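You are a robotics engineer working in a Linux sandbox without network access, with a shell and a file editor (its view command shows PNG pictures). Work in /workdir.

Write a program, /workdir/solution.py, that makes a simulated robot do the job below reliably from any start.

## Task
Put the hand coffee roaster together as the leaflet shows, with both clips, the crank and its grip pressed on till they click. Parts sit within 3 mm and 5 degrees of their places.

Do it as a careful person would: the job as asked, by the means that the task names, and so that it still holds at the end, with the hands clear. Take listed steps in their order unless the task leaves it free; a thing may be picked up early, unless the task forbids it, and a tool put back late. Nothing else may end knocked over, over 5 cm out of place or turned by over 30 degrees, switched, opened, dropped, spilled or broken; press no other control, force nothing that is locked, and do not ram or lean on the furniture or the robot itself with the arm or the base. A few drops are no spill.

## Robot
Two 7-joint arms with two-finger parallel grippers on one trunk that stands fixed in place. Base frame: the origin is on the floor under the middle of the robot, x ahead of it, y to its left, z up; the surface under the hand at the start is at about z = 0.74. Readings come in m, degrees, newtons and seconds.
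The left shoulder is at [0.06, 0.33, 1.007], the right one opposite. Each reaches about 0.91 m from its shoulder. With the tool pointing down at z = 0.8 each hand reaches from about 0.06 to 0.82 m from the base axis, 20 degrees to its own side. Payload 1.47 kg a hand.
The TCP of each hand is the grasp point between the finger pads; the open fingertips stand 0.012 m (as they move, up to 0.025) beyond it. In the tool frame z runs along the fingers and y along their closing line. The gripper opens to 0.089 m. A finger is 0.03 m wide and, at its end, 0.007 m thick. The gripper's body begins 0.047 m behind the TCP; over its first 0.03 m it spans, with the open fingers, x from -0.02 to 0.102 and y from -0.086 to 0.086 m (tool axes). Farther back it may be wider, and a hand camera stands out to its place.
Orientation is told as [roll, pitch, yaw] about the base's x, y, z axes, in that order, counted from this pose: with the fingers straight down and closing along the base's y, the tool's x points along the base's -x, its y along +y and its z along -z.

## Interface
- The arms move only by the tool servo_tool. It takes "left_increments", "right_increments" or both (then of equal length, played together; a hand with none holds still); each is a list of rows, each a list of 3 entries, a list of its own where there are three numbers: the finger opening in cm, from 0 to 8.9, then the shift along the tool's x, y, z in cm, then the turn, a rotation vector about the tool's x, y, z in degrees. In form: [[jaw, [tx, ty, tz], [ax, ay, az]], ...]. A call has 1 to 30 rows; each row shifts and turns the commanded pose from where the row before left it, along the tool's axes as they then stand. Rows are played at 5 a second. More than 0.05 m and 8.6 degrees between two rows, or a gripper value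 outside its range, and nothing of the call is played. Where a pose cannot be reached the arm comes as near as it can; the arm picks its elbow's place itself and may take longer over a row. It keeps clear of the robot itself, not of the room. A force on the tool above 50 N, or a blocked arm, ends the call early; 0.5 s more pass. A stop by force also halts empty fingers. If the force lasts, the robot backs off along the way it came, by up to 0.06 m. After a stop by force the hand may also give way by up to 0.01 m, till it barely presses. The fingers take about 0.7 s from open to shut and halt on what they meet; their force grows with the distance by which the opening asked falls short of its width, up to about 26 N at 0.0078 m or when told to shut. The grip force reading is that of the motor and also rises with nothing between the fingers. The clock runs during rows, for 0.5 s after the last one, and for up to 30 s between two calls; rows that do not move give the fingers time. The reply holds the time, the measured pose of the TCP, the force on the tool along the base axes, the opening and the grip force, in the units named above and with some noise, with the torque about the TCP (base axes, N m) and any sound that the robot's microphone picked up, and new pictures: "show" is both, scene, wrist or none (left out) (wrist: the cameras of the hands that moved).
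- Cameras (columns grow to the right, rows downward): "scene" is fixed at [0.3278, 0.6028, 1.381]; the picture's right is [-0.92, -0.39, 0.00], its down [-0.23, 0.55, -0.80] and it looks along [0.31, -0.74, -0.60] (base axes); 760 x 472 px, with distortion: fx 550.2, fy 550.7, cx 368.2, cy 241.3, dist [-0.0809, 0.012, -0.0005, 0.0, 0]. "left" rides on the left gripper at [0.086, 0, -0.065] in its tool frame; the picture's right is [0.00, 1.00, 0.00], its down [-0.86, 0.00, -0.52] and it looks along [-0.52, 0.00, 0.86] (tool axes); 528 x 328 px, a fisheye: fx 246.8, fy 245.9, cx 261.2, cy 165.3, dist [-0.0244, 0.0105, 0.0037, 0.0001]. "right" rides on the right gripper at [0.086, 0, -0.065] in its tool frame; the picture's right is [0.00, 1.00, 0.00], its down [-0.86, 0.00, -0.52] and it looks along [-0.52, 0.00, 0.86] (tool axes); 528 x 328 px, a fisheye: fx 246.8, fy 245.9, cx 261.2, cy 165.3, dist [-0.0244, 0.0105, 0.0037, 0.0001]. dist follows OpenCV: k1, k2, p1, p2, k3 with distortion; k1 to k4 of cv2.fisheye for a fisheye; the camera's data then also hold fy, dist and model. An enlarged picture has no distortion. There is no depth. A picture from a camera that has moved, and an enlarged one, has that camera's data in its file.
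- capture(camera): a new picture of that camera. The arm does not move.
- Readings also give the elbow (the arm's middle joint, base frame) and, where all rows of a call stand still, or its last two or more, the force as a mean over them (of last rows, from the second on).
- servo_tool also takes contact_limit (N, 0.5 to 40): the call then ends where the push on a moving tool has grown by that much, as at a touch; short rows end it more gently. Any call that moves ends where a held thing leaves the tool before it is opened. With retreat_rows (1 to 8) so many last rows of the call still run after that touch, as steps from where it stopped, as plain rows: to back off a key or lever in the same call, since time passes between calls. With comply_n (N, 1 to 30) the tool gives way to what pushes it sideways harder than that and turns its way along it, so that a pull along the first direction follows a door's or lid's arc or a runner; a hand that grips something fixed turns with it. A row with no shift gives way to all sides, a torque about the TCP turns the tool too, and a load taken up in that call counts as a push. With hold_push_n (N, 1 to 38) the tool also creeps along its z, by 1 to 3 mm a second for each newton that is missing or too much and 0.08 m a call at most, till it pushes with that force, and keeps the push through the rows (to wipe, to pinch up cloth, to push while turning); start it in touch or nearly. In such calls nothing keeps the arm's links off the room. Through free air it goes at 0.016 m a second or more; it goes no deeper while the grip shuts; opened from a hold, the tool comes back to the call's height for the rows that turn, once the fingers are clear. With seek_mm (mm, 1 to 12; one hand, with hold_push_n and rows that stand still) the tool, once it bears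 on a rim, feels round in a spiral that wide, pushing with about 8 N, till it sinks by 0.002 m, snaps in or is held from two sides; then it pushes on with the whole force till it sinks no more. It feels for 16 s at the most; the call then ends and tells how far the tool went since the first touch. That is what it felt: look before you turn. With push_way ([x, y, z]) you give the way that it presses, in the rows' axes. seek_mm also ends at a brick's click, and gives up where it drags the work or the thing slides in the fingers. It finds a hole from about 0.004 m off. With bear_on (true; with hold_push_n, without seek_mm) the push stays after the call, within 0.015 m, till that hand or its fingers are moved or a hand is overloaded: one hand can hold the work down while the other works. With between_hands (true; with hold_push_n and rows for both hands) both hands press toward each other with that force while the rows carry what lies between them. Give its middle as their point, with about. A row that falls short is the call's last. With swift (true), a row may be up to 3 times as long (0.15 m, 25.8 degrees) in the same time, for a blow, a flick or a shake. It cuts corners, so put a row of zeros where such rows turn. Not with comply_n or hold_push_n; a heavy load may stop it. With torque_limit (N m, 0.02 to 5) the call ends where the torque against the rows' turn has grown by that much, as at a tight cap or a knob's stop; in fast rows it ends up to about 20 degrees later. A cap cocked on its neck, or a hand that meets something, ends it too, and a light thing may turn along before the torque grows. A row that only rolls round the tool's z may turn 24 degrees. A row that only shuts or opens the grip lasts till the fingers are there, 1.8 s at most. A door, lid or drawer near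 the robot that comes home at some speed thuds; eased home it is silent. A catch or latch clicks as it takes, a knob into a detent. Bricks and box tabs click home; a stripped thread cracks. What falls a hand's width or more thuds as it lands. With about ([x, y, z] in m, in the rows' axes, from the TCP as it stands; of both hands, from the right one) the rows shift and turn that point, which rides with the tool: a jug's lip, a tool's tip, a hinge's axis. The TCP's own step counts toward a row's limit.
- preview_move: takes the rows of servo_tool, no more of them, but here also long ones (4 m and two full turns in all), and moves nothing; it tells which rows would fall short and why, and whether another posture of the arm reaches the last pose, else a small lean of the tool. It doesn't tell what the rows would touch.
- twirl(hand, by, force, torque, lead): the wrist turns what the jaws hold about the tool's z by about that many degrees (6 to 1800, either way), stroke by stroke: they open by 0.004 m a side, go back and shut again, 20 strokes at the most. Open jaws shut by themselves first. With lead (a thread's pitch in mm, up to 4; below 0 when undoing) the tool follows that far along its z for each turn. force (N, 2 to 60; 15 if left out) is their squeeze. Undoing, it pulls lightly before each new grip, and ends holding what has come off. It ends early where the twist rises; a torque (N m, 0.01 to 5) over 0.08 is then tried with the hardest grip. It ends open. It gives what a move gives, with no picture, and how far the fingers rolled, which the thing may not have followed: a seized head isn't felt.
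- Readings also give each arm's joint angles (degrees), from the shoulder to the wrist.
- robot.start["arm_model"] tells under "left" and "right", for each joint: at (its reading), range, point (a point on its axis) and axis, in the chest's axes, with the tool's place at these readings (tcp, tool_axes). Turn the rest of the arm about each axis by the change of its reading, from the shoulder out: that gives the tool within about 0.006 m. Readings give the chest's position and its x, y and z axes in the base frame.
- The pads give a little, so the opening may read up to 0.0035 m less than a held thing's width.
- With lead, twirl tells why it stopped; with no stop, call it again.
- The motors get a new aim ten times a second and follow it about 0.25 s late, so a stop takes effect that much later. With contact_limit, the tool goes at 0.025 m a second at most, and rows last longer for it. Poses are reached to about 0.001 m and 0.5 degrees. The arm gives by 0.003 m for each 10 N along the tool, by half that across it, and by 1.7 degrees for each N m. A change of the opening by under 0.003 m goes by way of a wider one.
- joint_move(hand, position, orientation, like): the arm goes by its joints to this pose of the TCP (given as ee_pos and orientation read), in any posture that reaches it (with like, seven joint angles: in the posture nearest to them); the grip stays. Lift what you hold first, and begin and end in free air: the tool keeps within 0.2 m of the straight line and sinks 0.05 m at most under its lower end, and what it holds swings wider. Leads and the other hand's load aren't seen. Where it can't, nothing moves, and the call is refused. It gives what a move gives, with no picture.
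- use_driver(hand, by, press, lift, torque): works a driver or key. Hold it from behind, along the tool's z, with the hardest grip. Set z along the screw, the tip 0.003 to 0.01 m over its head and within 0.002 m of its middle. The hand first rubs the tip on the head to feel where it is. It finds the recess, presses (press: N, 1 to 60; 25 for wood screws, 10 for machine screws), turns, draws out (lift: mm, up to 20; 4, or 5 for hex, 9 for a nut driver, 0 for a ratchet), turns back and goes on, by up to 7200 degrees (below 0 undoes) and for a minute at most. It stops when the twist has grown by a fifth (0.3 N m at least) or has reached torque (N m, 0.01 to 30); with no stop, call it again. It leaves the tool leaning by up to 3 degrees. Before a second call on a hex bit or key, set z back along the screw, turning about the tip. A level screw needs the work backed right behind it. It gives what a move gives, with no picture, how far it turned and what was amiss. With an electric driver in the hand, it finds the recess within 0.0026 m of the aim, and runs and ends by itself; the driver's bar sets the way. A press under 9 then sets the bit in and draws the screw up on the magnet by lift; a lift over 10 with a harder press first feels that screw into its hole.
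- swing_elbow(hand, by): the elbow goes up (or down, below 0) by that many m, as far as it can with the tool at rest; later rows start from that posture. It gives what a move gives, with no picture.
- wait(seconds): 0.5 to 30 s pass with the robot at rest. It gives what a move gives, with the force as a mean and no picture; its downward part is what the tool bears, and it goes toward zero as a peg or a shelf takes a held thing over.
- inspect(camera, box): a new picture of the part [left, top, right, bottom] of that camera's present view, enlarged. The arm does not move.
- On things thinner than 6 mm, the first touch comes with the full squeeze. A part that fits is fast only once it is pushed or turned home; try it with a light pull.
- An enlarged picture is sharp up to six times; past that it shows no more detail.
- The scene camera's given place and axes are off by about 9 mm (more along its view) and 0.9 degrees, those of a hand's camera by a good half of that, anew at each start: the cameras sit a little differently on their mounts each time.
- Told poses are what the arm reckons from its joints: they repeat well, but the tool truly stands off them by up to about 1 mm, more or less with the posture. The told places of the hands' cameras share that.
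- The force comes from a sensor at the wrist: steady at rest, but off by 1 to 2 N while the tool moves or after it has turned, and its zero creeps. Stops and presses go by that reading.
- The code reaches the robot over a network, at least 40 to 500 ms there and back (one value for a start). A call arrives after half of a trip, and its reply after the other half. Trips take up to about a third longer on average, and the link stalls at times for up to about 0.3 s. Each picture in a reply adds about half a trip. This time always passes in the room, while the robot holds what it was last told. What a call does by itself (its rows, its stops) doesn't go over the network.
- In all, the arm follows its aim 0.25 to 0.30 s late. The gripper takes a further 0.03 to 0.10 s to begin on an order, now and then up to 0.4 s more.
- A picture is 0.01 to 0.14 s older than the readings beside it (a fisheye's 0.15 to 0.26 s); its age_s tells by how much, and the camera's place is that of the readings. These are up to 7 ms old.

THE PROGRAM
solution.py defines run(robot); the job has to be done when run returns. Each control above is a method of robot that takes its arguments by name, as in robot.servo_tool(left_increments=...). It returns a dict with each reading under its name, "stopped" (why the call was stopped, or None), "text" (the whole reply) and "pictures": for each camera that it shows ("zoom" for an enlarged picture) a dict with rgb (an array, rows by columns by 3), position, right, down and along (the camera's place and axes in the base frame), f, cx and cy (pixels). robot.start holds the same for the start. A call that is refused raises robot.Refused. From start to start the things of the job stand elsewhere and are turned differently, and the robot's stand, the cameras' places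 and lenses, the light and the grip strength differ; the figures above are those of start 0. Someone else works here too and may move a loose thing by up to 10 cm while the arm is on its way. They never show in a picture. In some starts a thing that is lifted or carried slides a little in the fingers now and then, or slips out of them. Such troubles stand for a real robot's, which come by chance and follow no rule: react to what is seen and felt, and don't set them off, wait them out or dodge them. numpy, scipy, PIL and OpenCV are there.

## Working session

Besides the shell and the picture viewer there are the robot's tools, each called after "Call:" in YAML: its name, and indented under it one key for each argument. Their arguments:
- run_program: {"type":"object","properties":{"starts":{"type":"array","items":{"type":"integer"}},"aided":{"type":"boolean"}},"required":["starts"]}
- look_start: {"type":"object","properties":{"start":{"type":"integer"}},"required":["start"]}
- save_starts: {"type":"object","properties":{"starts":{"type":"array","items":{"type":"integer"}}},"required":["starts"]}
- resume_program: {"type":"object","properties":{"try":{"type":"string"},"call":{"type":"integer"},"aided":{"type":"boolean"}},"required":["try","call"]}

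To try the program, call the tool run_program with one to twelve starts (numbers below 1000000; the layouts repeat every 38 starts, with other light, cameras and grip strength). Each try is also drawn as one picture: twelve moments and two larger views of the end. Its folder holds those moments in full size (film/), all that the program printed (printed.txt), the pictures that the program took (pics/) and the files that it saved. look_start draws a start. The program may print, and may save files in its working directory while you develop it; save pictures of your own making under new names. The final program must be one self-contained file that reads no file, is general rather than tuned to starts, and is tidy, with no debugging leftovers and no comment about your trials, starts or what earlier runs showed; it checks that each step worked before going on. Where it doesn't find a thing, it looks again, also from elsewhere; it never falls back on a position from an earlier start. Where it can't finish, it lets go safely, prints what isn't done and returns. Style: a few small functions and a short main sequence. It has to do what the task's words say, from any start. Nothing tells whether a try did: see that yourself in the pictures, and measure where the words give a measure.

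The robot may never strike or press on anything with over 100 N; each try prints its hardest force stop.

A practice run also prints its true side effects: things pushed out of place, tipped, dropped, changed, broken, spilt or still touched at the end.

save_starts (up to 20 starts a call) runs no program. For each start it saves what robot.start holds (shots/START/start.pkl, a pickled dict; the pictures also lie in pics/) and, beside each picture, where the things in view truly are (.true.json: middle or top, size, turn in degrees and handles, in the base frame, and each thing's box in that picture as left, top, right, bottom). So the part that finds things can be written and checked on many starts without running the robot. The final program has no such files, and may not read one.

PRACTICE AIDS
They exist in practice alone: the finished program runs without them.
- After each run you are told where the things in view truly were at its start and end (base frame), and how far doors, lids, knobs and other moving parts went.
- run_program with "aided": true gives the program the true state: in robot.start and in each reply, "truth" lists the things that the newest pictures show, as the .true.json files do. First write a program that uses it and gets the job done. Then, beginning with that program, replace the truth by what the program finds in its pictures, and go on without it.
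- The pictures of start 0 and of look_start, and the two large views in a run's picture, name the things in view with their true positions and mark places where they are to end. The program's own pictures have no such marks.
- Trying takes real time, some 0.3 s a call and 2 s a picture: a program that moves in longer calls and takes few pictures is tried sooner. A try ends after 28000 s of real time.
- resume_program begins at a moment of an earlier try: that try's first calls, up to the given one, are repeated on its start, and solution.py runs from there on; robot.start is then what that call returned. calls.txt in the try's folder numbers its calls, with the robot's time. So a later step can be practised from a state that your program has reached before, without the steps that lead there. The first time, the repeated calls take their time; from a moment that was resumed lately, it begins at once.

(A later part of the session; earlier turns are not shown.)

```bash
cd /workdir && cat src/a_*.py src/b_*.py
```

```text
"""Assembles the hand coffee roaster of the leaflet, guided by the two hand cameras.

Lengths are in millimetres and angles in degrees; poses are 4 x 4 matrices in the base frame.
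"""
from dataclasses import dataclass
from functools import lru_cache
from itertools import product

import cv2
import numpy as np
from numpy.linalg import inv, norm
from scipy.ndimage import maximum_filter1d
from scipy.optimize import least_squares
from scipy.spatial import ConvexHull
from scipy.spatial.distance import cdist
from scipy.spatial.transform import Rotation

TABLE = 740.0


class Trouble(Exception):
    """A step that did not work out."""


# ---------------------------------------------------------------- poses

def frame(origin=(0, 0, 0), axes=np.eye(3)):
    pose = np.eye(4)
    pose[:3, :3], pose[:3, 3] = axes, origin
    return pose


def shift(x=0.0, y=0.0, z=0.0):
    return frame((x, y, z))


def turn(x=0.0, y=0.0, z=0.0):
    """The pose that turns by this rotation vector."""
    return frame(axes=cv2.Rodrigues(np.radians([x, y, z], dtype=float))[0])


def nudge(six):
    return shift(*six[:3]) @ turn(*six[3:])


def offset(pose):
    """The six numbers that nudge() would need for this pose."""
    return np.r_[pose[:3, 3], Rotation.from_matrix(pose[:3, :3]).as_rotvec(degrees=True)]


def apply(pose, points):
    """The points as moved by a pose, or by each of a stack of poses."""
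    origin = pose[:3, 3] if pose.ndim == 2 else pose[..., None, :3, 3]
    return np.asarray(points) @ pose[..., :3, :3].swapaxes(-1, -2) + origin


def heading(pose):
    return np.degrees(np.arctan2(pose[1, 0], pose[0, 0]))


def unit(vectors):
    return vectors / (norm(vectors, axis=-1, keepdims=True) + 1e-9)


def dot(a, b):
    return (a * b).sum(-1)


def angle(a, b):
    return np.degrees(np.arccos(np.clip(dot(a, b), -1, 1)))


def steps_between(a, b, pace):
    """Poses that lead straight from a to b, at most this far and 8 degrees apart."""
    six = offset(inv(a) @ b)
    count = int(max(norm(six[:3]) / pace, norm(six[3:]) / 8.3)) + 1
    return [a @ nudge(six * k / count) for k in range(1, count + 1)]


DOWN = turn(y=180)


# ---------------------------------------------------------------- solid models

def hull_planes(hull):
    return hull.equations[np.unique(hull.equations.round(4), axis=0, return_index=True)[1]]


def hull_edges(hull):
    """Rows of: start, end, and the normals of the two faces that meet there."""
    normals = hull.equations[:, :3]
    return np.array([[*hull.points[np.delete(hull.simplices[a], k)], normals[a], normals[b]]
                     for a, around in enumerate(hull.neighbors) for k, b in enumerate(around)
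                     if a < b and normals[a] @ normals[b] < 0.9999])


def span_inside(planes, starts, ways, margin):
    """Where the rays enter and leave a convex body that is grown by the margin."""
    room = margin - planes[:, 3] - starts @ planes[:, :3].T
    slope = ways @ planes[:, :3].T + 1e-12
    reach = room / slope
    return np.where(slope < 0, reach, 0).max(1), np.where(slope > 0, reach, np.inf).min(1)


class Solid:
    """The convex hull of some corners, less that of a hollow."""

    def __init__(self, corners, hollow=None):
        self.corners, self.hollow_corners = np.array(corners, float), hollow
        hulls = [ConvexHull(c) for c in (corners, hollow) if c is not None]
        self.planes, *self.hollows = [hull_planes(h) for h in hulls]
        self.edges = np.concatenate([hull_edges(h) for h in hulls])

    def moved(self, pose):
        hollow = self.hollow_corners
        return Solid(apply(pose, self.corners), None if hollow is None else apply(pose, hollow))

    def hides(self, points, ways):
        enter, leave = span_inside(self.planes, points, ways, -0.15)
        hit = enter < np.minimum(leave, 1)
        for planes in self.hollows:
            first, last = span_inside(planes, points, ways, 0.15)
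            hit &= (first > enter) | (last < leave)
        return hit

    def distance(self, points):
        outer, *inner = [(points @ p[:, :3].T + p[:, 3]).max(1) for p in (self.planes, *self.hollows)]
        return np.max([outer, *[-d for d in inner]], axis=0)

    def first_hit(self, starts, way):
        """How far each ray goes before it meets the solid."""
        enter, leave = span_inside(self.planes, starts, way, 0)
        for planes in self.hollows:
            first, last = span_inside(planes, starts, way, 0.01)
            enter = np.where((first <= enter) & (enter < last), last, enter)
        return np.where(enter < leave, enter, np.inf)


def box(xs, ys, zs):
    """A pair gives the two sides; a single number gives a width about zero."""
    return Solid(list(product(*[(-s / 2, s / 2) if np.isscalar(s) else s for s in (xs, ys, zs)])))


def circles(*profile):
    angles = np.linspace(0, 2 * np.pi, 40, endpoint=False)
    return [(d / 2 * np.cos(a), d / 2 * np.sin(a), z) for d, z in profile for a in angles]


def disc(diameter, low, high, bore=None, floor=None):
    hollow = circles((bore, floor or low), (bore, high)) if bore else None
    return Solid(circles((diameter, low), (diameter, high)), hollow)


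def lathed(*profile):
    """A convex round body, from (diameter, height) pairs."""
    return Solid(circles(*profile))


def plate(outline, thickness):
    return Solid([(x, y, z) for x, z in outline for y in (-thickness / 2, thickness / 2)])


def mirrored(*solids, x=False, y=False):
    signs = product((1, -1) if x else (1,), (1, -1) if y else (1,))
    return [s.moved(np.diag([a, b, 1.0, 1.0])) for a, b in signs for s in solids]


class Shape:
    """A union of solids, with points spread along its edges."""

    def __init__(self, *solids):
        self.solids = solids
        self.corners = np.concatenate([s.corners for s in solids])
        self.low, self.high = self.corners.min(0), self.corners.max(0)
        self.middle, self.radius = (self.low + self.high) / 2, norm(self.high - self.low) / 2
        self.spacing, edges = np.sqrt(self.radius) / 5, np.concatenate([s.edges for s in solids])
        lengths = norm(edges[:, 1] - edges[:, 0], axis=1)
        ends = np.cumsum(lengths)
        marks = np.arange(0.2, ends[-1], self.spacing)
        k = np.searchsorted(ends, marks)
        self.tangents = (edges[k, 1] - edges[k, 0]) / lengths[k, None]
        self.points = edges[k, 1] - self.tangents * (ends[k] - marks)[:, None]
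        self.normals = edges[k, 2:]
        self.sharp = (edges[k, 2] * edges[k, 3]).sum(1) < 0.85

    def hides(self, points, eye):
        return np.any([s.hides(points, eye - points) for s in self.solids], axis=0)

    def distance(self, points):
        return np.min([s.distance(points) for s in self.solids], axis=0)

    def outline(self, eye):
        """Points and tangents of the edges that an eye at this place sees."""
        facing = np.einsum('nij,nj->ni', self.normals, eye - self.points) > 0
        k = np.flatnonzero(self.sharp | (facing[:, 0] != facing[:, 1]))
        k = k[~self.hides(self.points[k], eye)]
        return self.points[k], self.tangents[k]


@dataclass(eq=False)
class Thing:
    shape: Shape
    pose: np.ndarray
    holder: 'Thing' = None
    astray: tuple = (0, 0, 0)

    @property
    def middle(self):
        return apply(self.pose, self.shape.middle)

    @property
    def corners(self):
        return apply(self.pose, self.shape.corners)

    def moved(self, motion):
        return Thing(self.shape, motion @ self.pose)

    def hides(self, points, eye):
        near = norm(np.cross(unit(points - eye), self.middle - eye), axis=1) < self.shape.radius
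        if near.any():
            near[near] = self.shape.hides(apply(inv(self.pose), points[near]), apply(inv(self.pose), eye))
        return near


def outlines(things, eye, others=()):
    """Points and tangents of the things' edges that the eye sees past the others."""
    found = []
    for thing in things:
        points, tangents = thing.shape.outline(apply(inv(thing.pose), eye))
        points, tangents = apply(thing.pose, points), tangents @ thing.pose[:3, :3].T
        seen = np.ones(len(points), bool)
        for other in {*things, *others} - {thing}:
            seen[seen] = ~other.hides(points[seen], eye)
        found.append(np.hstack([points, tangents])[seen])
    return np.hsplit(np.concatenate(found), 2)


# ---------------------------------------------------------------- the kit

# Colours: the lowest and the highest warmth (red over blue), redness (red over green) and brightness.
DARK = (-0.3, -0.2, 0.0), (0.12, 0.1, 9.0)
PALE = (-0.2, -0.2, 4.9), (0.25, 0.12, 9.0)
BRASS = (0.2, -0.2, 0.0), (9.0, 0.3, 9.0)
BROWN = (0.15, 0.1, 0.0), (9.0, 0.7, 9.0)
WARM = (0.12, -0.2, 0.0), (9.0, 9.0, 9.0)


class Part(Shape):
    """A kind of part.

    turns: in how many turns about its z it is the same. pinches: where the fingers can take it, as
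    (a pose whose y is the closing line, width). load: the (part, pose) pairs that it holds at first.
    """

    def __init__(self, name, colour, turns, pinches, solids, load=()):
        super().__init__(*solids)
        self.name, self.colour, self.pinches, self.load = name, colour, pinches, load
        self.round = turns > 2
        self.symmetries = np.array([turn(z=360 * k / turns) for k in range(turns)])


ROUND, ACROSS, OUTWARD = 24, turn(z=90), turn(y=90)
BASE = Part('base', DARK, 1, [(shift(z=18), 82.2)],
            [box(158.6, 93, (0.5, 10)),
             *mirrored(box((52.7, 57.3), 82.2, (10, 27.4)), box((66.5, 70.9), 82.2, (10, 27.4)), x=True),
             *mirrored(box((57.3, 66.5), (36.6, 41.1), (10, 27.4)), x=True, y=True),
             *mirrored(box(105.4, (30.1, 33.4), (10, 21.6)), box(105.4, (37.4, 41.1), (10, 21.6)), y=True)])
PAN = Part('chaff pan', PALE, 2, [(shift(z=19), 58), (shift(50, 0, 19) @ ACROSS, 2.5)],
           [Solid(box(102.2, 57.6, (0, 22)).corners, box(97.2, 52.6, (4, 22)).corners), disc(51.4, 4, 9.8, bore=47.6)])
CUP = Part('burner cup', BRASS, ROUND, [(shift(z=25), 44)], [disc(44, 0, 28, bore=38, floor=3)])
WICK = Part('wick', PALE, ROUND, [(shift(z=14), 32.8)], [lathed((30.6, 0), (32.8, 2.4), (32.8, 17))])
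RING = Part('flame ring', DARK, ROUND, [(shift(z=12), 43.8)],
            [disc(34.5, 0, 6, bore=25), disc(43.8, 6, 14, bore=25)])
LID = Part('snuffer lid', BROWN, ROUND, [(shift(z=18.5), 15.9)],
           [disc(22.6, 0, 6), disc(29.8, 6, 9), disc(11.2, 9, 12), disc(15.9, 12, 20.8)])
STAND = Part('stand', WARM, 2, [(shift(z=109), 8), (shift(z=105) @ ACROSS, 43.6)],
             [plate([(-36, 0), (36, 0), (36, 40.4), (21.8, 88), (-21.8, 88), (-36, 40.4)], 8),
              *mirrored(box((10.4, 21.8), 8, (88, 112)), x=True)])
SHIELD = Part('wind shield', BROWN, 2, [(shift(z=49), 3)], [box(104, 3, (0, 51.6))])
BEARING = Part('bearing block', BRASS, 2, [(shift(z=12.5), 15), (shift(z=12.5) @ ACROSS, 29.6)],
               [box(20, 14.8, (0, 4.5)),
                *mirrored(plate([(4.9, 4.5), (10, 4.5), (10, 15.1), (6, 15.1), (4.9, 11.1)], 14.8), x=True),
                *mirrored(box((10, 14.6), (4.8, 7.4), (0, 15.1)), x=True, y=True)])
DRUM = Part('drum', PALE, 1, [(turn(x=roll), 56) for roll in (0, -15, 15, -30, 30)],
            [s.moved(turn(y=90)) for s in (disc(56, -48, 48), disc(16, -53, 53), disc(7.8, -73, 72.5),
                                           disc(13, 72.5, 78.7), lathed((6.8, 78.7), (6.8, 90), (4.2, 92)))])
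CLIP = Part('clip', DARK, 2, [(shift(z=15) @ ACROSS, 44), (shift(z=15), 15.7)],
            [box(43.6, 15.5, (8.9, 17.8)),
             *mirrored(plate([(4.5, 8.9), (7.75, 8.9), (7.75, 1.6), (5.6, 0), (4.5, 1.6)], 43.6).moved(ACROSS), y=True)])
CRANK = Part('crank', DARK, 1, [(shift(z=11), 20), (shift(z=11) @ ACROSS, 20)],
             [disc(19.8, 0, 13.5, bore=7.6), box((9, 45.2), 13.1, (0, 6.2)),
              lathed((7, 6.2), (7, 24.5), (5, 26.3)).moved(shift(38))])
GRIP = Part('grip', BROWN, ROUND, [(shift(z=30), 22)],
            [disc(17, 0, 8.2), lathed((17, 8.2), (22, 12), (22, 32.6), (15, 36.5))])
RACK = Part('rack', WARM, 1, [],
            [box(110, (-69, 72), (0, 6)),
             *[box(110, ys, (6, 20)) for ys in ((-69, -59), (-55, -21), (-17, 14.5), (23.5, 52.5), (61.5, 72))]],
            load=[(part, shift(0, y, 6)) for part, y in ((SHIELD, -57), (SHIELD, -19), (STAND, 19), (STAND, 57))])
CRADLE = Part('cradle', WARM, 1, [], mirrored(box(88, (21, 30), (0, 12)), y=True), load=[(DRUM, shift(z=33))])
KIT = (BASE, RACK, CRADLE, PAN, CUP, WICK, RING, LID, GRIP, CRANK, BEARING, BEARING, CLIP, CLIP)


# ---------------------------------------------------------------- the gripper

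def rounded(half_width, far, corner, ys):
    arc = np.radians(np.linspace(0, 90, 6))
    return Solid([(side * (half_width - corner + corner * np.cos(a)), y, z + way * corner * np.sin(a))
                  for side in (1, -1) for way, z in ((1, far - corner), (-1, corner - 39.4))
                  for a in arc for y in ys])


FINGER = Shape(rounded(14.65, -2.05, 3, (0, 2.08)), rounded(15.2, 0, 4, (2.08, 7.23)))
KNUCKLE = Shape(Solid([(x, y, z) for x in (-12, 12) for y, z in ((7, -14), (15, -40), (42, -58), (2, -58))]))
PALM = Shape(box(46, 110, (-150, -47)))
MOUNT = frame((86, 0, -65), Rotation.from_matrix([[0, -.8563, -.5165], [1, 0, 0], [0, -.5165, .8563]]).as_matrix())


def fingertip(gap):
    """How far the fingertips stand beyond the TCP at this opening."""
    return np.sqrt(55 ** 2 - (gap / 2 - 8.9) ** 2) - 28.6


def fingers(tool, gap, shape=FINGER):
    return [Thing(shape, tool @ turn(z=side) @ shift(0, gap / 2, fingertip(gap))) for side in (0, 180)]


def limbs(tool, gap):
    return [*fingers(tool, gap), *fingers(tool, gap, KNUCKLE), Thing(PALM, tool)]


def lattice(xs, ys, zs, step):
    """Points on the faces of a box."""
    ticks = [np.linspace(low, high, int((high - low) / step) + 2) for low, high in (xs, ys, zs)]
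    points = np.array(list(product(*ticks)))
    return points[((points == points.min(0)) | (points == points.max(0))).any(1)]


@lru_cache
def gripper(width, opening):
    """Points on the hand, in its own frame, that bound it while it shuts from this opening to this width."""
    finger = np.r_[lattice((-15.2, 15.2), (0, 1), (-39, 0), 5), lattice((-15.2, 15.2), (0, 1), (-58, -46), 8)]
    outside = opening / 2 + np.interp(finger[:, 2], (-58, -39, -14, 0), (42, 16, 7.3, 7.3))
    finger[:, 1] = width / 2 + finger[:, 1] * (outside - width / 2)
    finger[:, 2] += fingertip(width)
    links = max(opening / 2 + 44, 60)
    return np.concatenate([finger, finger * (1, -1, 1),
                           lattice((-23, 23), (-links, links), (-77, -45), 12),
                           lattice((58, 107), (-28, 28), (-92, -44), 10),
                           lattice((-40, 60), (-62, 62), (-150, -77), 20),
                           lattice((-50, 50), (-50, 50), (-290, -150), 26)]).astype(np.float32)
```

```bash
cd /workdir && cat src/c_*.py src/d_*.py
```

```text
# ---------------------------------------------------------------- pictures

def sample(image, pixels):
    grid = pixels.astype(np.float32).reshape(-1, 2)
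    rows = np.pad(grid, ((0, -len(grid) % 512), (0, 0))).reshape(-1, 512, 2)
    values = cv2.remap(image, rows, None, cv2.INTER_LINEAR)
    return values.reshape(-1, image.shape[2])[:len(grid)].reshape(*pixels.shape[:-1], -1)


def told_camera(picture):
    axes = np.array([picture['right'], picture['down'], picture['along']]).T
    return frame(1000 * np.array(picture['position']), Rotation.from_matrix(axes).as_matrix())


class View:
    """An enlarged picture of a hand's camera, with that camera's pose."""

    def __init__(self, picture, gap, correction):
        self.picture, self.f, self.centre = picture, picture['f'], np.array([picture['cx'], picture['cy']])
        self.tone, self.blurred = np.log(picture['rgb'].astype(np.float32) + 25), {}
        self.tool = told_camera(picture) @ inv(MOUNT)
        self.fingers, self.knuckles = fingers(self.tool, gap), fingers(self.tool, gap, KNUCKLE)
        self.limbs = [*self.fingers, *self.knuckles, Thing(PALM, self.tool)]
        self.correct(correction)
        self.clear = np.ones(self.tone.shape[:2], np.float32)
        for thing in self.fingers + self.knuckles:
            cv2.fillConvexPoly(self.clear, cv2.convexHull(self.pixels(thing.corners).astype(np.int32)), 0)

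    def correct(self, correction):
        self.camera, self.drift = told_camera(self.picture) @ correction, np.eye(4)
        self.eye = self.camera[:3, 3]

    def anchor(self, motion):
        """Moves the camera so that things which it showed as moved by this motion are in their places."""
        self.camera, self.drift = inv(motion) @ self.camera, inv(motion) @ self.drift
        self.eye = self.camera[:3, 3]

    def pixels(self, points):
        seen = (points - self.eye) @ self.camera[:3, :3]
        return self.f * seen[..., :2] / seen[..., 2:] + self.centre

    def shows(self, pixels, border=4):
        return ((pixels > border) & (pixels < np.array(self.tone.shape[1::-1]) - 1 - border)).all(-1)

    def scale(self, point):
        """Pixels to a millimetre at this point."""
        return self.f / ((point - self.eye) @ self.camera[:3, 2])

    def trace(self, points, tangents):
        """Pixels of edge points and the edges' normals in the picture."""
        pixels = self.pixels(points)
        along = self.pixels(points + 0.1 * tangents) - pixels
        return pixels, unit(along[..., ::-1] * (1, -1))

    def edges(self, things, others=()):
        """Points and tangents of the things' edges, as far as the picture shows them."""
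        points, tangents = outlines(things, self.eye, [*others, *self.fingers, *self.knuckles])
        shown = self.shows(self.pixels(points))
        return points[shown], tangents[shown]

    def contrast(self, pixels, normals, blur):
        if blur not in self.blurred:
            self.blurred[blur] = slope_products(self.tone, blur)
        return across(sample(self.blurred[blur], pixels), normals[..., 0], normals[..., 1])


def slope_products(tone, blur):
    smooth = cv2.GaussianBlur(tone, (0, 0), blur)
    slopes = [cv2.Sobel(smooth, -1, *order) * blur / 8 for order in ((1, 0), (0, 1))]
    return np.dstack([cv2.transform(slopes[a] * slopes[b], np.full((1, 3), 1 / 3)) for a, b in ((0, 0), (0, 1), (1, 1))])


def across(products, nx, ny):
    """How strongly the colour changes along this normal, less how strongly it does square to it."""
    xx, xy, yy = np.moveaxis(products, -1, 0)
    power = np.maximum(xx * (nx * nx) + xy * (2 * nx * ny) + yy * (ny * ny), 0)
    return np.maximum(np.sqrt(power) - np.sqrt(np.maximum(xx + yy - power, 0)), 0)


def saturate(contrast):
    return contrast ** 2 / (contrast ** 2 + 0.02 ** 2)


def beside_colour(tone, colour, reach):
    """A weight that is greatest near this colour, and near glare that may hide it."""
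    red, green, blue = np.moveaxis(tone, -1, 0)
    features = np.stack([red - blue, red - green, green], axis=-1)
    match = ((features > colour[0]) & (features < colour[1])).all(-1) | (red > 5.55)
    return 0.3 + 0.7 * cv2.dilate(match.astype(np.float32), np.ones((reach, reach)))


def nearest_edges(view, pixels, normals, reach):
    """For each point: the step along its normal to the likeliest edge, and that edge's weight."""
    steps = np.linspace(-2.5, 2.5, 2 * int(5 * reach) + 1) * reach
    profile = view.contrast(pixels[:, None] + normals[:, None] * steps[:, None], normals[:, None], 1.0)
    before, here, after = profile[:, :-2], profile[:, 1:-1], profile[:, 2:]
    merit = saturate(here) * (here >= before) * (here > after) * np.exp(-0.5 * (steps[1:-1] / reach) ** 2)
    k = np.arange(len(pixels)), merit.argmax(1)
    fine = 0.5 * (after[k] - before[k]) / np.maximum(2 * here[k] - before[k] - after[k], 1e-6)
    return steps[k[1] + 1] + fine.clip(-0.5, 0.5) * (steps[1] - steps[0]), merit[k]


def fit_edges(shots, motion, freedom, reaches=(4, 3, 2, 2, 1.5, 1.2)):
    """The numbers x for which motion(x, view) lays the outlines onto the edges in the views.

    shots holds (view, points, tangents); freedom tells how far each number is likely to stray
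    from zero. Also gives the support: the share of the outlines that the pictures bear out.
    """
    freedom = np.array(freedom, float)
    x, steps = np.zeros(len(freedom)), np.diag(freedom) * 1e-3
    for reach in reaches:
        matrix, pull, merits = np.eye(len(x)), -x / np.maximum(freedom, 1e-9), []
        for view, points, tangents in shots:
            pose = motion(x, view)
            pixels, normals = view.trace(apply(pose, points), tangents @ pose[:3, :3].T)
            miss, merit = nearest_edges(view, pixels, normals, reach)
            slopes = 1e3 * np.array([dot(view.pixels(apply(motion(x + s, view), points)) - pixels, normals)
                                     for s in steps])
            weighted = slopes * merit / (3 * reach) ** 2
            matrix, pull = matrix + weighted @ slopes.T, pull + weighted @ miss
            merits.append(merit)
        x += np.linalg.solve(matrix, pull) * freedom
    return x, np.concatenate(merits).mean()


def best_trial(shots, pivot, spread, steps):
    """Tries motions about the pivot on a grid, and gives the one that puts most outline on edges."""
    radius = max(norm(points - points.mean(0), axis=1).max() for _, points, _ in shots)
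    steps = [*steps] + [np.degrees(steps[0] / radius)] * 3
    grid = np.array(list(product(*[np.linspace(-s, s, 2 * int(np.ceil(s / d)) + 1) for s, d in zip(spread, steps)])))
    trials = np.tile(np.eye(4), (len(grid), 1, 1))
    trials[:, :3, :3], trials[:, :3, 3] = Rotation.from_rotvec(grid[:, 3:], degrees=True).as_matrix(), grid[:, :3]
    trials, score = pivot @ trials @ inv(pivot), 0
    axes = trials[:, :3, :3].transpose(0, 2, 1)
    for view, points, tangents in shots:
        k = np.linspace(0, len(points) - 1, min(len(points), 200)).astype(int)
        pixels, normals = view.trace(points[k] @ axes + trials[:, None, :3, 3], tangents[k] @ axes)
        blur = max(1.0, round(0.5 * steps[0] * view.scale(points.mean(0))))
        score = score + saturate(view.contrast(pixels, normals, blur) / 2).mean(1)
    return trials[np.argmax(score * (1 + 0.08 / (1 + ((3 * grid / np.maximum(spread, 1e-9)) ** 2).sum(1))))]


def register(views, things, others, spread, freedom, pivot=None):
    """The motion that takes these things to where the views show them, and its support.

    spread bounds the search and freedom the fit after it, as nudges of the pivot.
    """
    pivot = shift(*things[0].middle) if pivot is None else pivot
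    facing = [view for view in views if view.shows(view.pixels(things[0].corners)).any()]
    shots = [shot for shot in ((view, *view.edges(things, others)) for view in facing) if len(shot[1]) > 30]
    if not shots:
        return np.eye(4), 0.0
    rough = best_trial(shots, pivot, spread, [max(spread[:3]) / 8 + 0.2] * 3)
    x, support = fit_edges(shots, lambda x, _: rough @ pivot @ nudge(x) @ inv(pivot), freedom)
    return rough @ pivot @ nudge(x) @ inv(pivot), support


# ---------------------------------------------------------------- finding parts

CORNER, CELL, CELLS, WAYS = np.array([230.0, -470.0]), 1.5, (492, 630), 8
XS, YS = np.meshgrid(*[start + CELL * np.arange(count) for start, count in zip(CORNER, CELLS)])


def ground_plan(view, z):
    """The cells of the table's map that the view may show, its picture of them at height z, and which it shows."""
    corners = np.array(list(product(*[(0, n) for n in view.tone.shape[1::-1]]))) - view.centre
    rays = np.c_[corners, np.full(4, view.f)] @ view.camera[:3, :3].T
    reached = ((view.eye + rays * (view.eye[2] - z) / np.maximum(-rays[:, 2:], 1))[:, :2] - CORNER) / CELL
    low = np.clip(reached.min(0), 0, np.subtract(CELLS, 8)).astype(int)
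    high = np.clip(reached.max(0), low + 8, CELLS).astype(int)
    level = view.camera[:3, :3].T @ np.c_[np.eye(3)[:, :2] * CELL, np.r_[CORNER + CELL * low, z] - view.eye]
    lens = np.array([[view.f, 0, view.centre[0]], [0, view.f, view.centre[1]], [0, 0, 1]])
    tone, shown = [cv2.warpPerspective(image, lens @ level, high - low, flags=cv2.INTER_LINEAR | cv2.WARP_INVERSE_MAP,
                                       borderMode=border)
                   for image, border in ((view.tone, cv2.BORDER_REPLICATE), (view.clear, cv2.BORDER_CONSTANT))]
    return np.s_[low[1]:high[1], low[0]:high[0]], tone, shown


def edge_maps(views, z, colour, pool):
    """For each of several directions: where the views agree on an edge at height z, beside this colour."""
    maps, count = np.zeros((WAYS, *CELLS[::-1]), np.float32), np.full(CELLS[::-1], 0.3, np.float32)
    for view in views:
        cells, tone, shown = ground_plan(view, z)
        products = slope_products(tone, 0.7)
        gate = shown * beside_colour(tone, colour, 3)
        count[cells] += shown
        for edges, a in zip(maps, np.pi * np.arange(WAYS, dtype=np.float32) / WAYS):
            edges[cells] += saturate(across(products, np.cos(a), np.sin(a)) / 1.5) * gate
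    maps = [cv2.GaussianBlur(m / count, (0, 0), 0.6 * pool) for m in maps]
    return np.array([(m - 0.7 * cv2.blur(m, (5 * pool + 4,) * 2))[::pool, ::pool] for m in maps])


def template(things):
    """The level edges on top of the things, which stand about the origin: points, normals and colours."""
    rows, above = [], np.array([0, 0, 1e5])
    for thing in things:
        points, tangents = outlines([thing], above, things)
        inward = unit((thing.middle - points) * (1, 1, 0))
        k = (abs(tangents[:, 2]) < 0.7) & ~thing.hides(points + 0.6 * inward, above)
        normals = np.cross(tangents[k], (0, 0, 1))
        normals *= np.where(dot(normals, points[k]) < 0, -1, 1)[:, None]
        rows += [(p, np.degrees(np.arctan2(n[1], n[0])), thing.shape.colour) for p, n in zip(points[k], normals)]
    return [np.array(column) for column in zip(*[rows[k] for k in np.linspace(0, len(rows) - 1, 90).astype(int)])]


def sightings(views, things, turns, allowed, count):
    """The likeliest motions that put the things, which stand at the origin, onto allowed cells of the table."""
    middle = shift(*-np.mean([t.middle[:2] for t in things], axis=0))
    points, normals, colours = template([t.moved(middle) for t in things])
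    radius, sides = norm(points[:, :2], axis=1).max(), np.round(normals / 90).astype(int) % 4
    pool = 1 if radius < 35 else 2
    cell, allowed = CELL * pool, allowed[::pool, ::pool]
    rim = int(radius / cell) + 2
    layers = np.unique(np.c_[np.round(points[:, 2] / 3 / pool), colours.reshape(-1, 6)], axis=0, return_inverse=True)[1]
    maps = [np.pad(edge_maps(views, TABLE + points[layers == k, 2].mean(), colours[layers == k][0], pool),
                   ((0, 0), (rim, rim), (rim, rim))) for k in range(layers.max() + 1)]
    best, headings = np.zeros(allowed.shape, np.float32), np.zeros(allowed.shape)
    for yaw in np.arange(0, 360 / turns, np.degrees(2 * cell / radius)):
        spots = np.round(apply(turn(z=yaw), points)[:, :2] / cell).astype(int) + rim
        ways = np.round((normals + yaw) / 180 * WAYS).astype(int) % WAYS
        sums = np.zeros((4, *best.shape), np.float32)
        for (i, j), way, layer, side in zip(spots, ways, layers, sides):
            sums[side] += maps[layer][way, j:j + len(best), i:i + len(best.T)]
        score = np.maximum(sums, 0).prod(0) * allowed
        headings[score > best] = yaw
        best = np.maximum(best, score)
    for _ in range(count):
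        j, i = np.unravel_index(best.argmax(), best.shape)
        yield shift(*(CORNER + cell * np.array([i, j])), TABLE) @ turn(z=headings[j, i]) @ middle
        cv2.circle(best, (int(i), int(j)), 13, 0, -1)


def distances(things):
    """How far each cell of the map is from the nearest of these things."""
    free = np.ones(CELLS[::-1], np.uint8)
    for thing in things:
        cv2.fillConvexPoly(free, cv2.convexHull(((thing.corners[:, :2] - CORNER) / CELL).astype(np.int32)), 0)
    return CELL * np.minimum(cv2.distanceTransform(free, cv2.DIST_L2, 3), 1e3)


def find(views, things, others, near=None):
    """The motion that takes the things, which stand at the origin, to where the views show them; or None."""
    part = things[0].shape
    upright = things[0].pose[2, 2] > 0.99
    allowed = (distances(others) > 6) & (XS < 910) & (abs(YS) < 420)
    if near is not None:
        allowed &= np.hypot(XS - near[0], YS - near[1]) < 150
    twist = 0 if part.round and upright else 150 / part.radius
    found = []
    guesses = list(sightings(views, things, len(part.symmetries) if upright else 1, allowed, 10 if part.radius < 50 else 2))
    for rough in guesses + [guess @ turn(z=180) for guess in guesses if part.load]:
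        motion, support = register(views, [t.moved(rough) for t in things], others,
                                   (3, 3, 0, 0, 0, twist), (2, 2, 1, 0, 0, twist / 2))
        found.append((support, motion @ rough))
    support, motion = max(found, key=lambda entry: entry[0])
    return level(motion) if support > 0.33 else None


def level(pose):
    """The pose set down flat on the table."""
    return shift(*pose[:2, 3], TABLE) @ turn(z=heading(pose))


def surroundings(views, things):
    """Heights of what is not of the kit: warm-coloured clutter, and the leaflets' slopes at the back."""
    warmth = np.full(CELLS[::-1], np.inf, np.float32)
    for view in views:
        cells, tone, shown = ground_plan(view, TABLE)
        warmth[cells] = np.minimum(warmth[cells], np.where(shown > 0.9, tone[..., 0] - tone[..., 2], np.inf))
    clutter = (warmth > 0.2) & np.isfinite(warmth) & (distances(things) > 14)
    clutter = cv2.morphologyEx(clutter.astype(np.uint8), cv2.MORPH_OPEN, np.ones((4, 4)))
    lines = edge_maps(views, TABLE, PALE, 1)[0].sum(0) * (XS[0] > 720)
    foot = XS[0, np.argmax(lines > 0.6 * lines.max())]
    slope = 1.8 * (XS - foot + 5)
    for x, y, _ in (thing.middle for thing in things if thing.corners[:, 0].max() > foot - 5):
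        slope[abs(YS - y) < 45] = 0
    return (TABLE + np.maximum(np.where(clutter, 50, 1.5), slope)).astype(np.float32)


def has_label(views, base):
    """How much brighter than the rest of that side the place of the FRONT label is."""
    xs, zs = np.meshgrid(np.arange(-45, 45.1, 0.5), np.arange(3, 7.1, 0.5))
    points, marks = apply(base, np.dstack([xs, np.full(xs.shape, -46.5), zs])), [0.0]
    for view in views:
        if angle(unit(view.eye - points[0, 90]), -base[:3, 1]) < 78:
            light = sample(view.tone, view.pixels(points))[..., 1].mean(0)
            marks.append(light[abs(xs[0]) < 12].mean() - np.median(light[abs(xs[0]) > 18]))
    return max(marks)
```

```bash
cd /workdir && cat src/e_*.py src/f_*.py
```

```text
# ---------------------------------------------------------------- the arms

WIDE = 88.9


class Hand:
    def __init__(self, robot, side):
        self.robot, self.side, self.reply = robot, side, robot.start
        self.sign = 1 if side == 'left' else -1
        self.opening, self.correction, self.matches = WIDE, np.eye(4), []
        self.held, self.grasp, self.clicked = None, None, False

    @property
    def pose(self):
        axes = Rotation.from_euler('xyz', self.reply[f'{self.side}_orientation'], degrees=True).as_matrix()
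        return frame(1000 * np.array(self.reply[f'{self.side}_ee_pos']), axes) @ DOWN

    @property
    def gap(self):
        return 1000 * self.reply[f'{self.side}_finger_gap']

    def posture(self, poses):
        """With the elbow up: the stretch from shoulder to wrist, the wrist's bend, and the last joint's spin."""
        axis = poses[..., :3, 2]
        wrist = flange = poses[..., :3, 3] - 247 * axis - (60, 330 * self.sign, 1007)
        for _ in range(5):
            stretch = norm(wrist, axis=-1)
            elbow = np.arccos(np.clip((stretch ** 2 + 351 ** 2 - 298 ** 2) / (2 * 351 * stretch), -1, 1))
            slope = (np.arcsin(wrist[..., 2] / stretch) - elbow - np.radians(12.7))[..., None]
            forearm = unit(wrist * (1, 1, 0)) * np.cos(slope) + np.sin(slope) * (0, 0, 1)
            side = unit(forearm - axis * dot(forearm, axis)[..., None])
            wrist = flange - 76 * side
        bend = angle(forearm, axis) * np.sign(dot(side, unit(wrist * (1, 1, 0))) + 0.5)
        return stretch, bend, np.degrees(np.arctan2(dot(side, poses[..., :3, 1]), dot(side, poses[..., :3, 0])))

    def strain(self, poses):
        """What it costs to hold these poses; infinite where the arm cannot."""
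        stretch, bend, spin = self.posture(poses)
        able = (stretch > 230) & (stretch < 636) & (bend > 14) & (bend < 150) & (abs(spin) < 163)
        able &= poses[..., 1, 3] * self.sign > -180
        return np.where(able, ((stretch - 440) / 190) ** 4 + (spin / 160) ** 6 + (18 / bend) ** 4, np.inf)

    def bones(self, pose):
        """Points along the middle of the hand and the forearm."""
        flange = apply(pose, (0, 0, -247))
        elbow = (flange + (60, 330 * self.sign, 1007)) / 2 + (0, 0, 200)
        return np.r_[np.linspace(apply(pose, (0, 0, -90)), flange, 5), np.linspace(flange, elbow, 8)]

    def spun(self, pose, spin):
        return pose @ turn(z=self.posture(pose)[2] - spin)

    def play(self, poses, rests=0, **options):
        """Sends the hand through the poses, one to a row; tells whether nothing stopped it."""
        steps = [offset(inv(a) @ b) for a, b in zip([self.pose, *poses], poses)] + [np.zeros(6)] * rests
        rows = [[self.opening / 10, (step[:3] / 10).tolist(), step[3:].tolist()] for step in steps]
        for k in range(0, len(rows), 30):
            self.reply = self.robot.servo_tool(**{f'{self.side}_increments': rows[k:k + 30]}, **options)
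            self.clicked |= 'snap' in self.reply['text']
            if self.reply['stopped']:
                return False
        return True

    def move(self, *goals, pace=42, rests=1, **options):
        poses = [p for a, b in zip([self.pose, *goals], goals) for p in steps_between(a, b, pace)]
        return self.play(poses, rests, **options)

    def set_opening(self, opening):
        self.opening = min(opening, WIDE)
        self.play([], rests=2)

    def unfold(self, pose):
        """Goes to the pose by the joints, into the posture with the elbow up."""
        x, y = pose[:2, 3] - (60, 330 * self.sign)
        like = [-self.sign * np.degrees(np.arctan2(y, x)), -20, 0, 140, 0, 60, self.sign * self.posture(pose)[2]]
        angles = Rotation.from_matrix((pose @ DOWN)[:3, :3]).as_euler('xyz', degrees=True)
        self.reply = self.robot.joint_move(hand=self.side, position=(pose[:3, 3] / 1000).tolist(),
                                           orientation=angles.tolist(), like=[float(a) for a in like])

    def look(self, point, radius):
        """An enlarged picture of what lies within this radius of the point."""
        lens = self.robot.start['pictures'][self.side]
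        ray = apply(inv(self.pose @ MOUNT), point)
        centre = lens['f'] * np.arctan2(norm(ray[:2]), ray[2]) * unit(ray[:2]) + (lens['cx'], lens['cy'])
        half = np.clip(lens['f'] * np.arctan2(radius, norm(ray)), 44, 150)
        centre = np.clip(centre, half, np.array(lens['rgb'].shape[1::-1]) - half)
        reply = self.robot.inspect(camera=self.side, box=np.r_[centre - half, centre + half].astype(int).tolist())
        return View(reply['pictures']['zoom'], self.gap, self.correction)


class Bench:
    """The two hands, and all that is known of the table."""

    def __init__(self, robot):
        self.hands = [Hand(robot, side) for side in ('left', 'right')]
        self.things, self.base = [], None
        self.ground = np.full(CELLS[::-1], TABLE + 1.5, np.float32)

    def other(self, hand):
        return self.hands[hand is self.hands[0]]

    def family(self, thing):
        """The thing with all that it holds."""
        return [thing, *[other for other in self.things if other.holder is thing]]

    def rest(self, things):
        return [other for other in self.things if other not in things]

    def carry(self, thing, motion):
        for member in self.family(thing):
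            member.pose = motion @ member.pose

    def heights(self, without):
        heights = self.ground.copy()
        for thing in self.rest(without):
            for solid in thing.shape.solids:
                (left, near), (right, far) = [cells_at(f(apply(thing.pose, solid.corners), 0)) for f in (np.min, np.max)]
                cells = np.s_[near:far + 1, left:right + 1]
                starts = apply(inv(thing.pose), np.c_[XS[cells].ravel(), YS[cells].ravel(), np.full(XS[cells].size, 2e3)])
                tops = 2e3 - solid.first_hit(starts, -thing.pose[2:3, :3])
                heights[cells] = np.maximum(heights[cells], tops.reshape(XS[cells].shape))
        return heights


def cells_at(points):
    return np.clip(((points[..., :2] - CORNER) / CELL + 0.5).astype(int), 0, np.subtract(CELLS, 1))


def height_under(points, heights):
    cells = cells_at(points)
    return heights[cells[..., 1], cells[..., 0]]


def widened(heights, margin):
    return cv2.dilate(heights, cv2.getStructuringElement(cv2.MORPH_ELLIPSE, (2 * int(margin / CELL) + 1,) * 2))


def route(bench, hand, goal):
    """Poses on the way to the goal, raised over all that stands in between; the last joint keeps off its stop."""
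    start, held = hand.pose, [hand.held] if hand.held else []
    spins, way = hand.posture(np.array([start, goal]))[2], goal[:3, 3] - start[:3, 3]
    swing = unit(np.cross(start[:3, 2], goal[:3, 2])) * angle(start[:3, 2], goal[:3, 2])
    count = int(max(norm(way) / 36, np.hypot(norm(swing), spins[1] - spins[0]) / 7)) + 2
    poses = np.array([hand.spun(shift(*start[:3, 3] + s * way) @ turn(*s * swing) @ frame(axes=start[:3, :3]),
                                spins[0] + s * (spins[1] - spins[0])) for s in np.linspace(0, 1, count)])
    points = np.concatenate([gripper(0, WIDE)[::3], *[apply(hand.grasp, t.shape.points[::5]) for t in held]])
    points = apply(poses, points)
    heights = np.maximum(widened(bench.heights(held), 20), TABLE + 25)
    lifts = np.maximum((height_under(points, heights) + 18 - points[..., 2]).max(1), 0)
    poses[:, 2, 3] += maximum_filter1d(lifts, 3)
    return [*poses, goal]


def travel(bench, hand, goal):
    hand.move(*route(bench, hand, goal), pace=48, rests=2)
    if hand.held:
        check_hold(hand)
    if norm(offset(inv(goal) @ hand.pose)) > 4 and not hand.reply['stopped']:
        hand.move(goal, rests=2)
    if norm(offset(inv(goal) @ hand.pose)) > 4:
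        raise Trouble(f'the {hand.side} hand does not get to its place')


def check_hold(hand):
    hand.held.pose = hand.pose @ hand.grasp
    if hand.gap < 1:
        raise Trouble(f'the {hand.held.shape.name} has slipped out of the fingers')


def park(bench, hand):
    """Takes the hand out of the other's way."""
    place = shift(310, 420 * hand.sign, 1000)
    if norm(hand.pose[:3, 3] - place[:3, 3]) > 20:
        travel(bench, hand, hand.spun(place @ DOWN, np.clip(hand.posture(hand.pose)[2], -120, 120)))


BEARINGS = np.array([turn(z=yaw) @ turn(y=pitch) @ DOWN @ shift(*-MOUNT[:3, 3])
                     for pitch in (0, 15, 30, 45) for yaw in range(0, 360, 10)])


def vantages(bench, hand, eyes, target):
    """For those of these eyes that the hand's camera can get to: the handiest pose with the target in view, and its cost."""
    other, heights, found = bench.other(hand), widened(bench.heights([]), 25), []
    for eye in eyes:
        poses = shift(*eye) @ BEARINGS
        aside = angle((poses @ MOUNT)[:, :3, 2], unit(np.subtract(target, eye)))
        costs = hand.strain(poses) + np.where(aside < 35, (aside / 18) ** 2, np.inf) + 8 * (1 + poses[:, 2, 2])
        costs += abs(hand.posture(poses)[2] - hand.posture(hand.pose)[2]) / 200
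        pose = poses[costs.argmin()]
        points = apply(pose, gripper(0, WIDE)[::3])
        if (costs.min() < np.inf and (points[:, 2] > height_under(points, heights) + 25).all()
                and cdist(hand.bones(pose), other.bones(other.pose)).min() > 210):
            found.append((pose, costs.min()))
    return found


def tour(bench, hand, eyes, target, radius):
    """Views of the target from those of these eyes that the hand gets to."""
    park(bench, bench.other(hand))
    poses, views = [pose for pose, _ in vantages(bench, hand, eyes, target)], []
    for pose in sorted(poses, key=lambda pose: hand.posture(pose)[2], reverse=bool(hand.posture(hand.pose)[2] > 0)):
        travel(bench, hand, pose)
        views.append(hand.look(target, radius))
    return views


# ---------------------------------------------------------------- choosing a grasp

SLACK, EASE, HOVER = 8.0, 4.0, 55.0


@dataclass
class Plan:
    """Which hand takes a part, its poses at the part and at the part's next place, and the part's width there."""
    hand: Hand
    pick: np.ndarray
    place: np.ndarray
    width: float


@lru_cache
def grasps(part):
    """For each pinch of the part: its width, the hand's poses on the part, and what each of them costs."""
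    found = []
    for rank, (centre, width) in enumerate(part.pinches):
        sheet = np.array(list(product(range(-40, 41), (width / 2 - 0.4,), range(-40, 41))))
        patch = apply(centre, sheet[part.distance(apply(centre, sheet)) < 0])
        hand, poses, costs = gripper(width + 1, width + 1)[::2], [], []
        for tilt, flip, depth, side in product(range(-180, 180, 10), (0, 180) if len(part.symmetries) == 1 else (0,),
                                               (3, 5, 7, 9, 12, 16, 22, 30), (0, -8, 8)):
            pose = centre @ turn(y=180 + tilt) @ turn(z=flip) @ shift(side, 0, depth - fingertip(width))
            x, _, z = (apply(inv(pose), patch) - (0, 0, fingertip(width))).T
            pressed = -z[(abs(x) < 13) & (z < -2.5) & (z > -38)]
            near = apply(pose, hand)
            near = near[((near > part.low - 1) & (near < part.high + 1)).all(1)]
            if len(pressed) > 12 and pressed.mean() > 3.5 and (part.distance(near) > 0).all():
                poses.append(pose)
                costs.append(20 / np.sqrt(len(pressed)) + 14 / (pressed.mean() - 2.5)
                             + depth / 20 + abs(side) / 8 + abs(tilt) / 15 + np.sqrt(rank))
        found.append((width, np.array(poses), np.array(costs)))
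    return found


def crowding(poses, width, slack, maps):
    """What the nearness of other things costs at these poses; infinite where the hand would touch one."""
    hand, costs = gripper(width, min(width + slack, WIDE)), np.full(poses.shape[:-2], np.inf)
    bulky = np.clip(-hand[:, 2] / 40, 0, 1)
    for k in np.flatnonzero((poses[..., 2, 2] < -0.1).any(1)):
        usable = poses[k, :, 2, 2] < -0.1
        points = apply(poses[k, usable].astype(np.float32), hand)
        cells = cells_at(points)
        cells = cells[..., 1] * CELLS[0] + cells[..., 0]
        touches = [(heights.ravel()[cells] + 0.8 + margin * bulky > points[..., 2]).any(1) for margin, heights in maps]
        costs[k, usable] = np.where(touches[0], np.inf, np.sum(touches[1:], axis=0))
    return costs


def plan(bench, hands, thing, target, doubt=0.0, hover=shift(z=HOVER)):
    """The cheapest way to take the thing from where it is to the target pose, or None; doubt varies the choice."""
    heights = bench.heights(bench.family(thing))
    maps = [(margin, widened(heights, margin)) for margin in (1.5, 4.5, 9, 18)]
    best, chosen = np.inf, None
    for width, poses, costs in grasps(thing.shape):
        ends = [(pose @ thing.shape.symmetries)[:, None] @ poses for pose in (thing.pose, target)]
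        room = [crowding(end, width, slack, maps) + doubt * np.random.random(end.shape[:2])
                for end, slack in zip(ends, (SLACK, EASE))]
        for hand in hands:
            pick, place = [cost + np.maximum(hand.strain(end), hand.strain(back @ end))
                           for cost, end, back in zip(room, ends, (shift(z=HOVER), hover))]
            totals = costs + pick.min(0) + place.min(0)
            k = totals.argmin()
            if totals[k] < best:
                spins = [hand.posture(end[:, k])[2] for end in ends]
                i = (pick[:, k] + abs(spins[0] - hand.posture(hand.pose)[2]) / 300).argmin()
                j = (place[:, k] + abs(spins[1] - spins[0][i]) / 300).argmin()
                best, chosen = totals[k], Plan(hand, ends[0][i, k], ends[1][j, k], width)
    return chosen


def open_spots(bench, thing, poses):
    """For each of these poses of the thing: how far it would stay from everything else."""
    room = np.where(bench.ground > TABLE + 5, 0, distances(bench.rest(bench.family(thing))))
    points = lattice(*zip(thing.shape.low, thing.shape.high), 10)
    return height_under(apply(poses, points), room).min(1)
```

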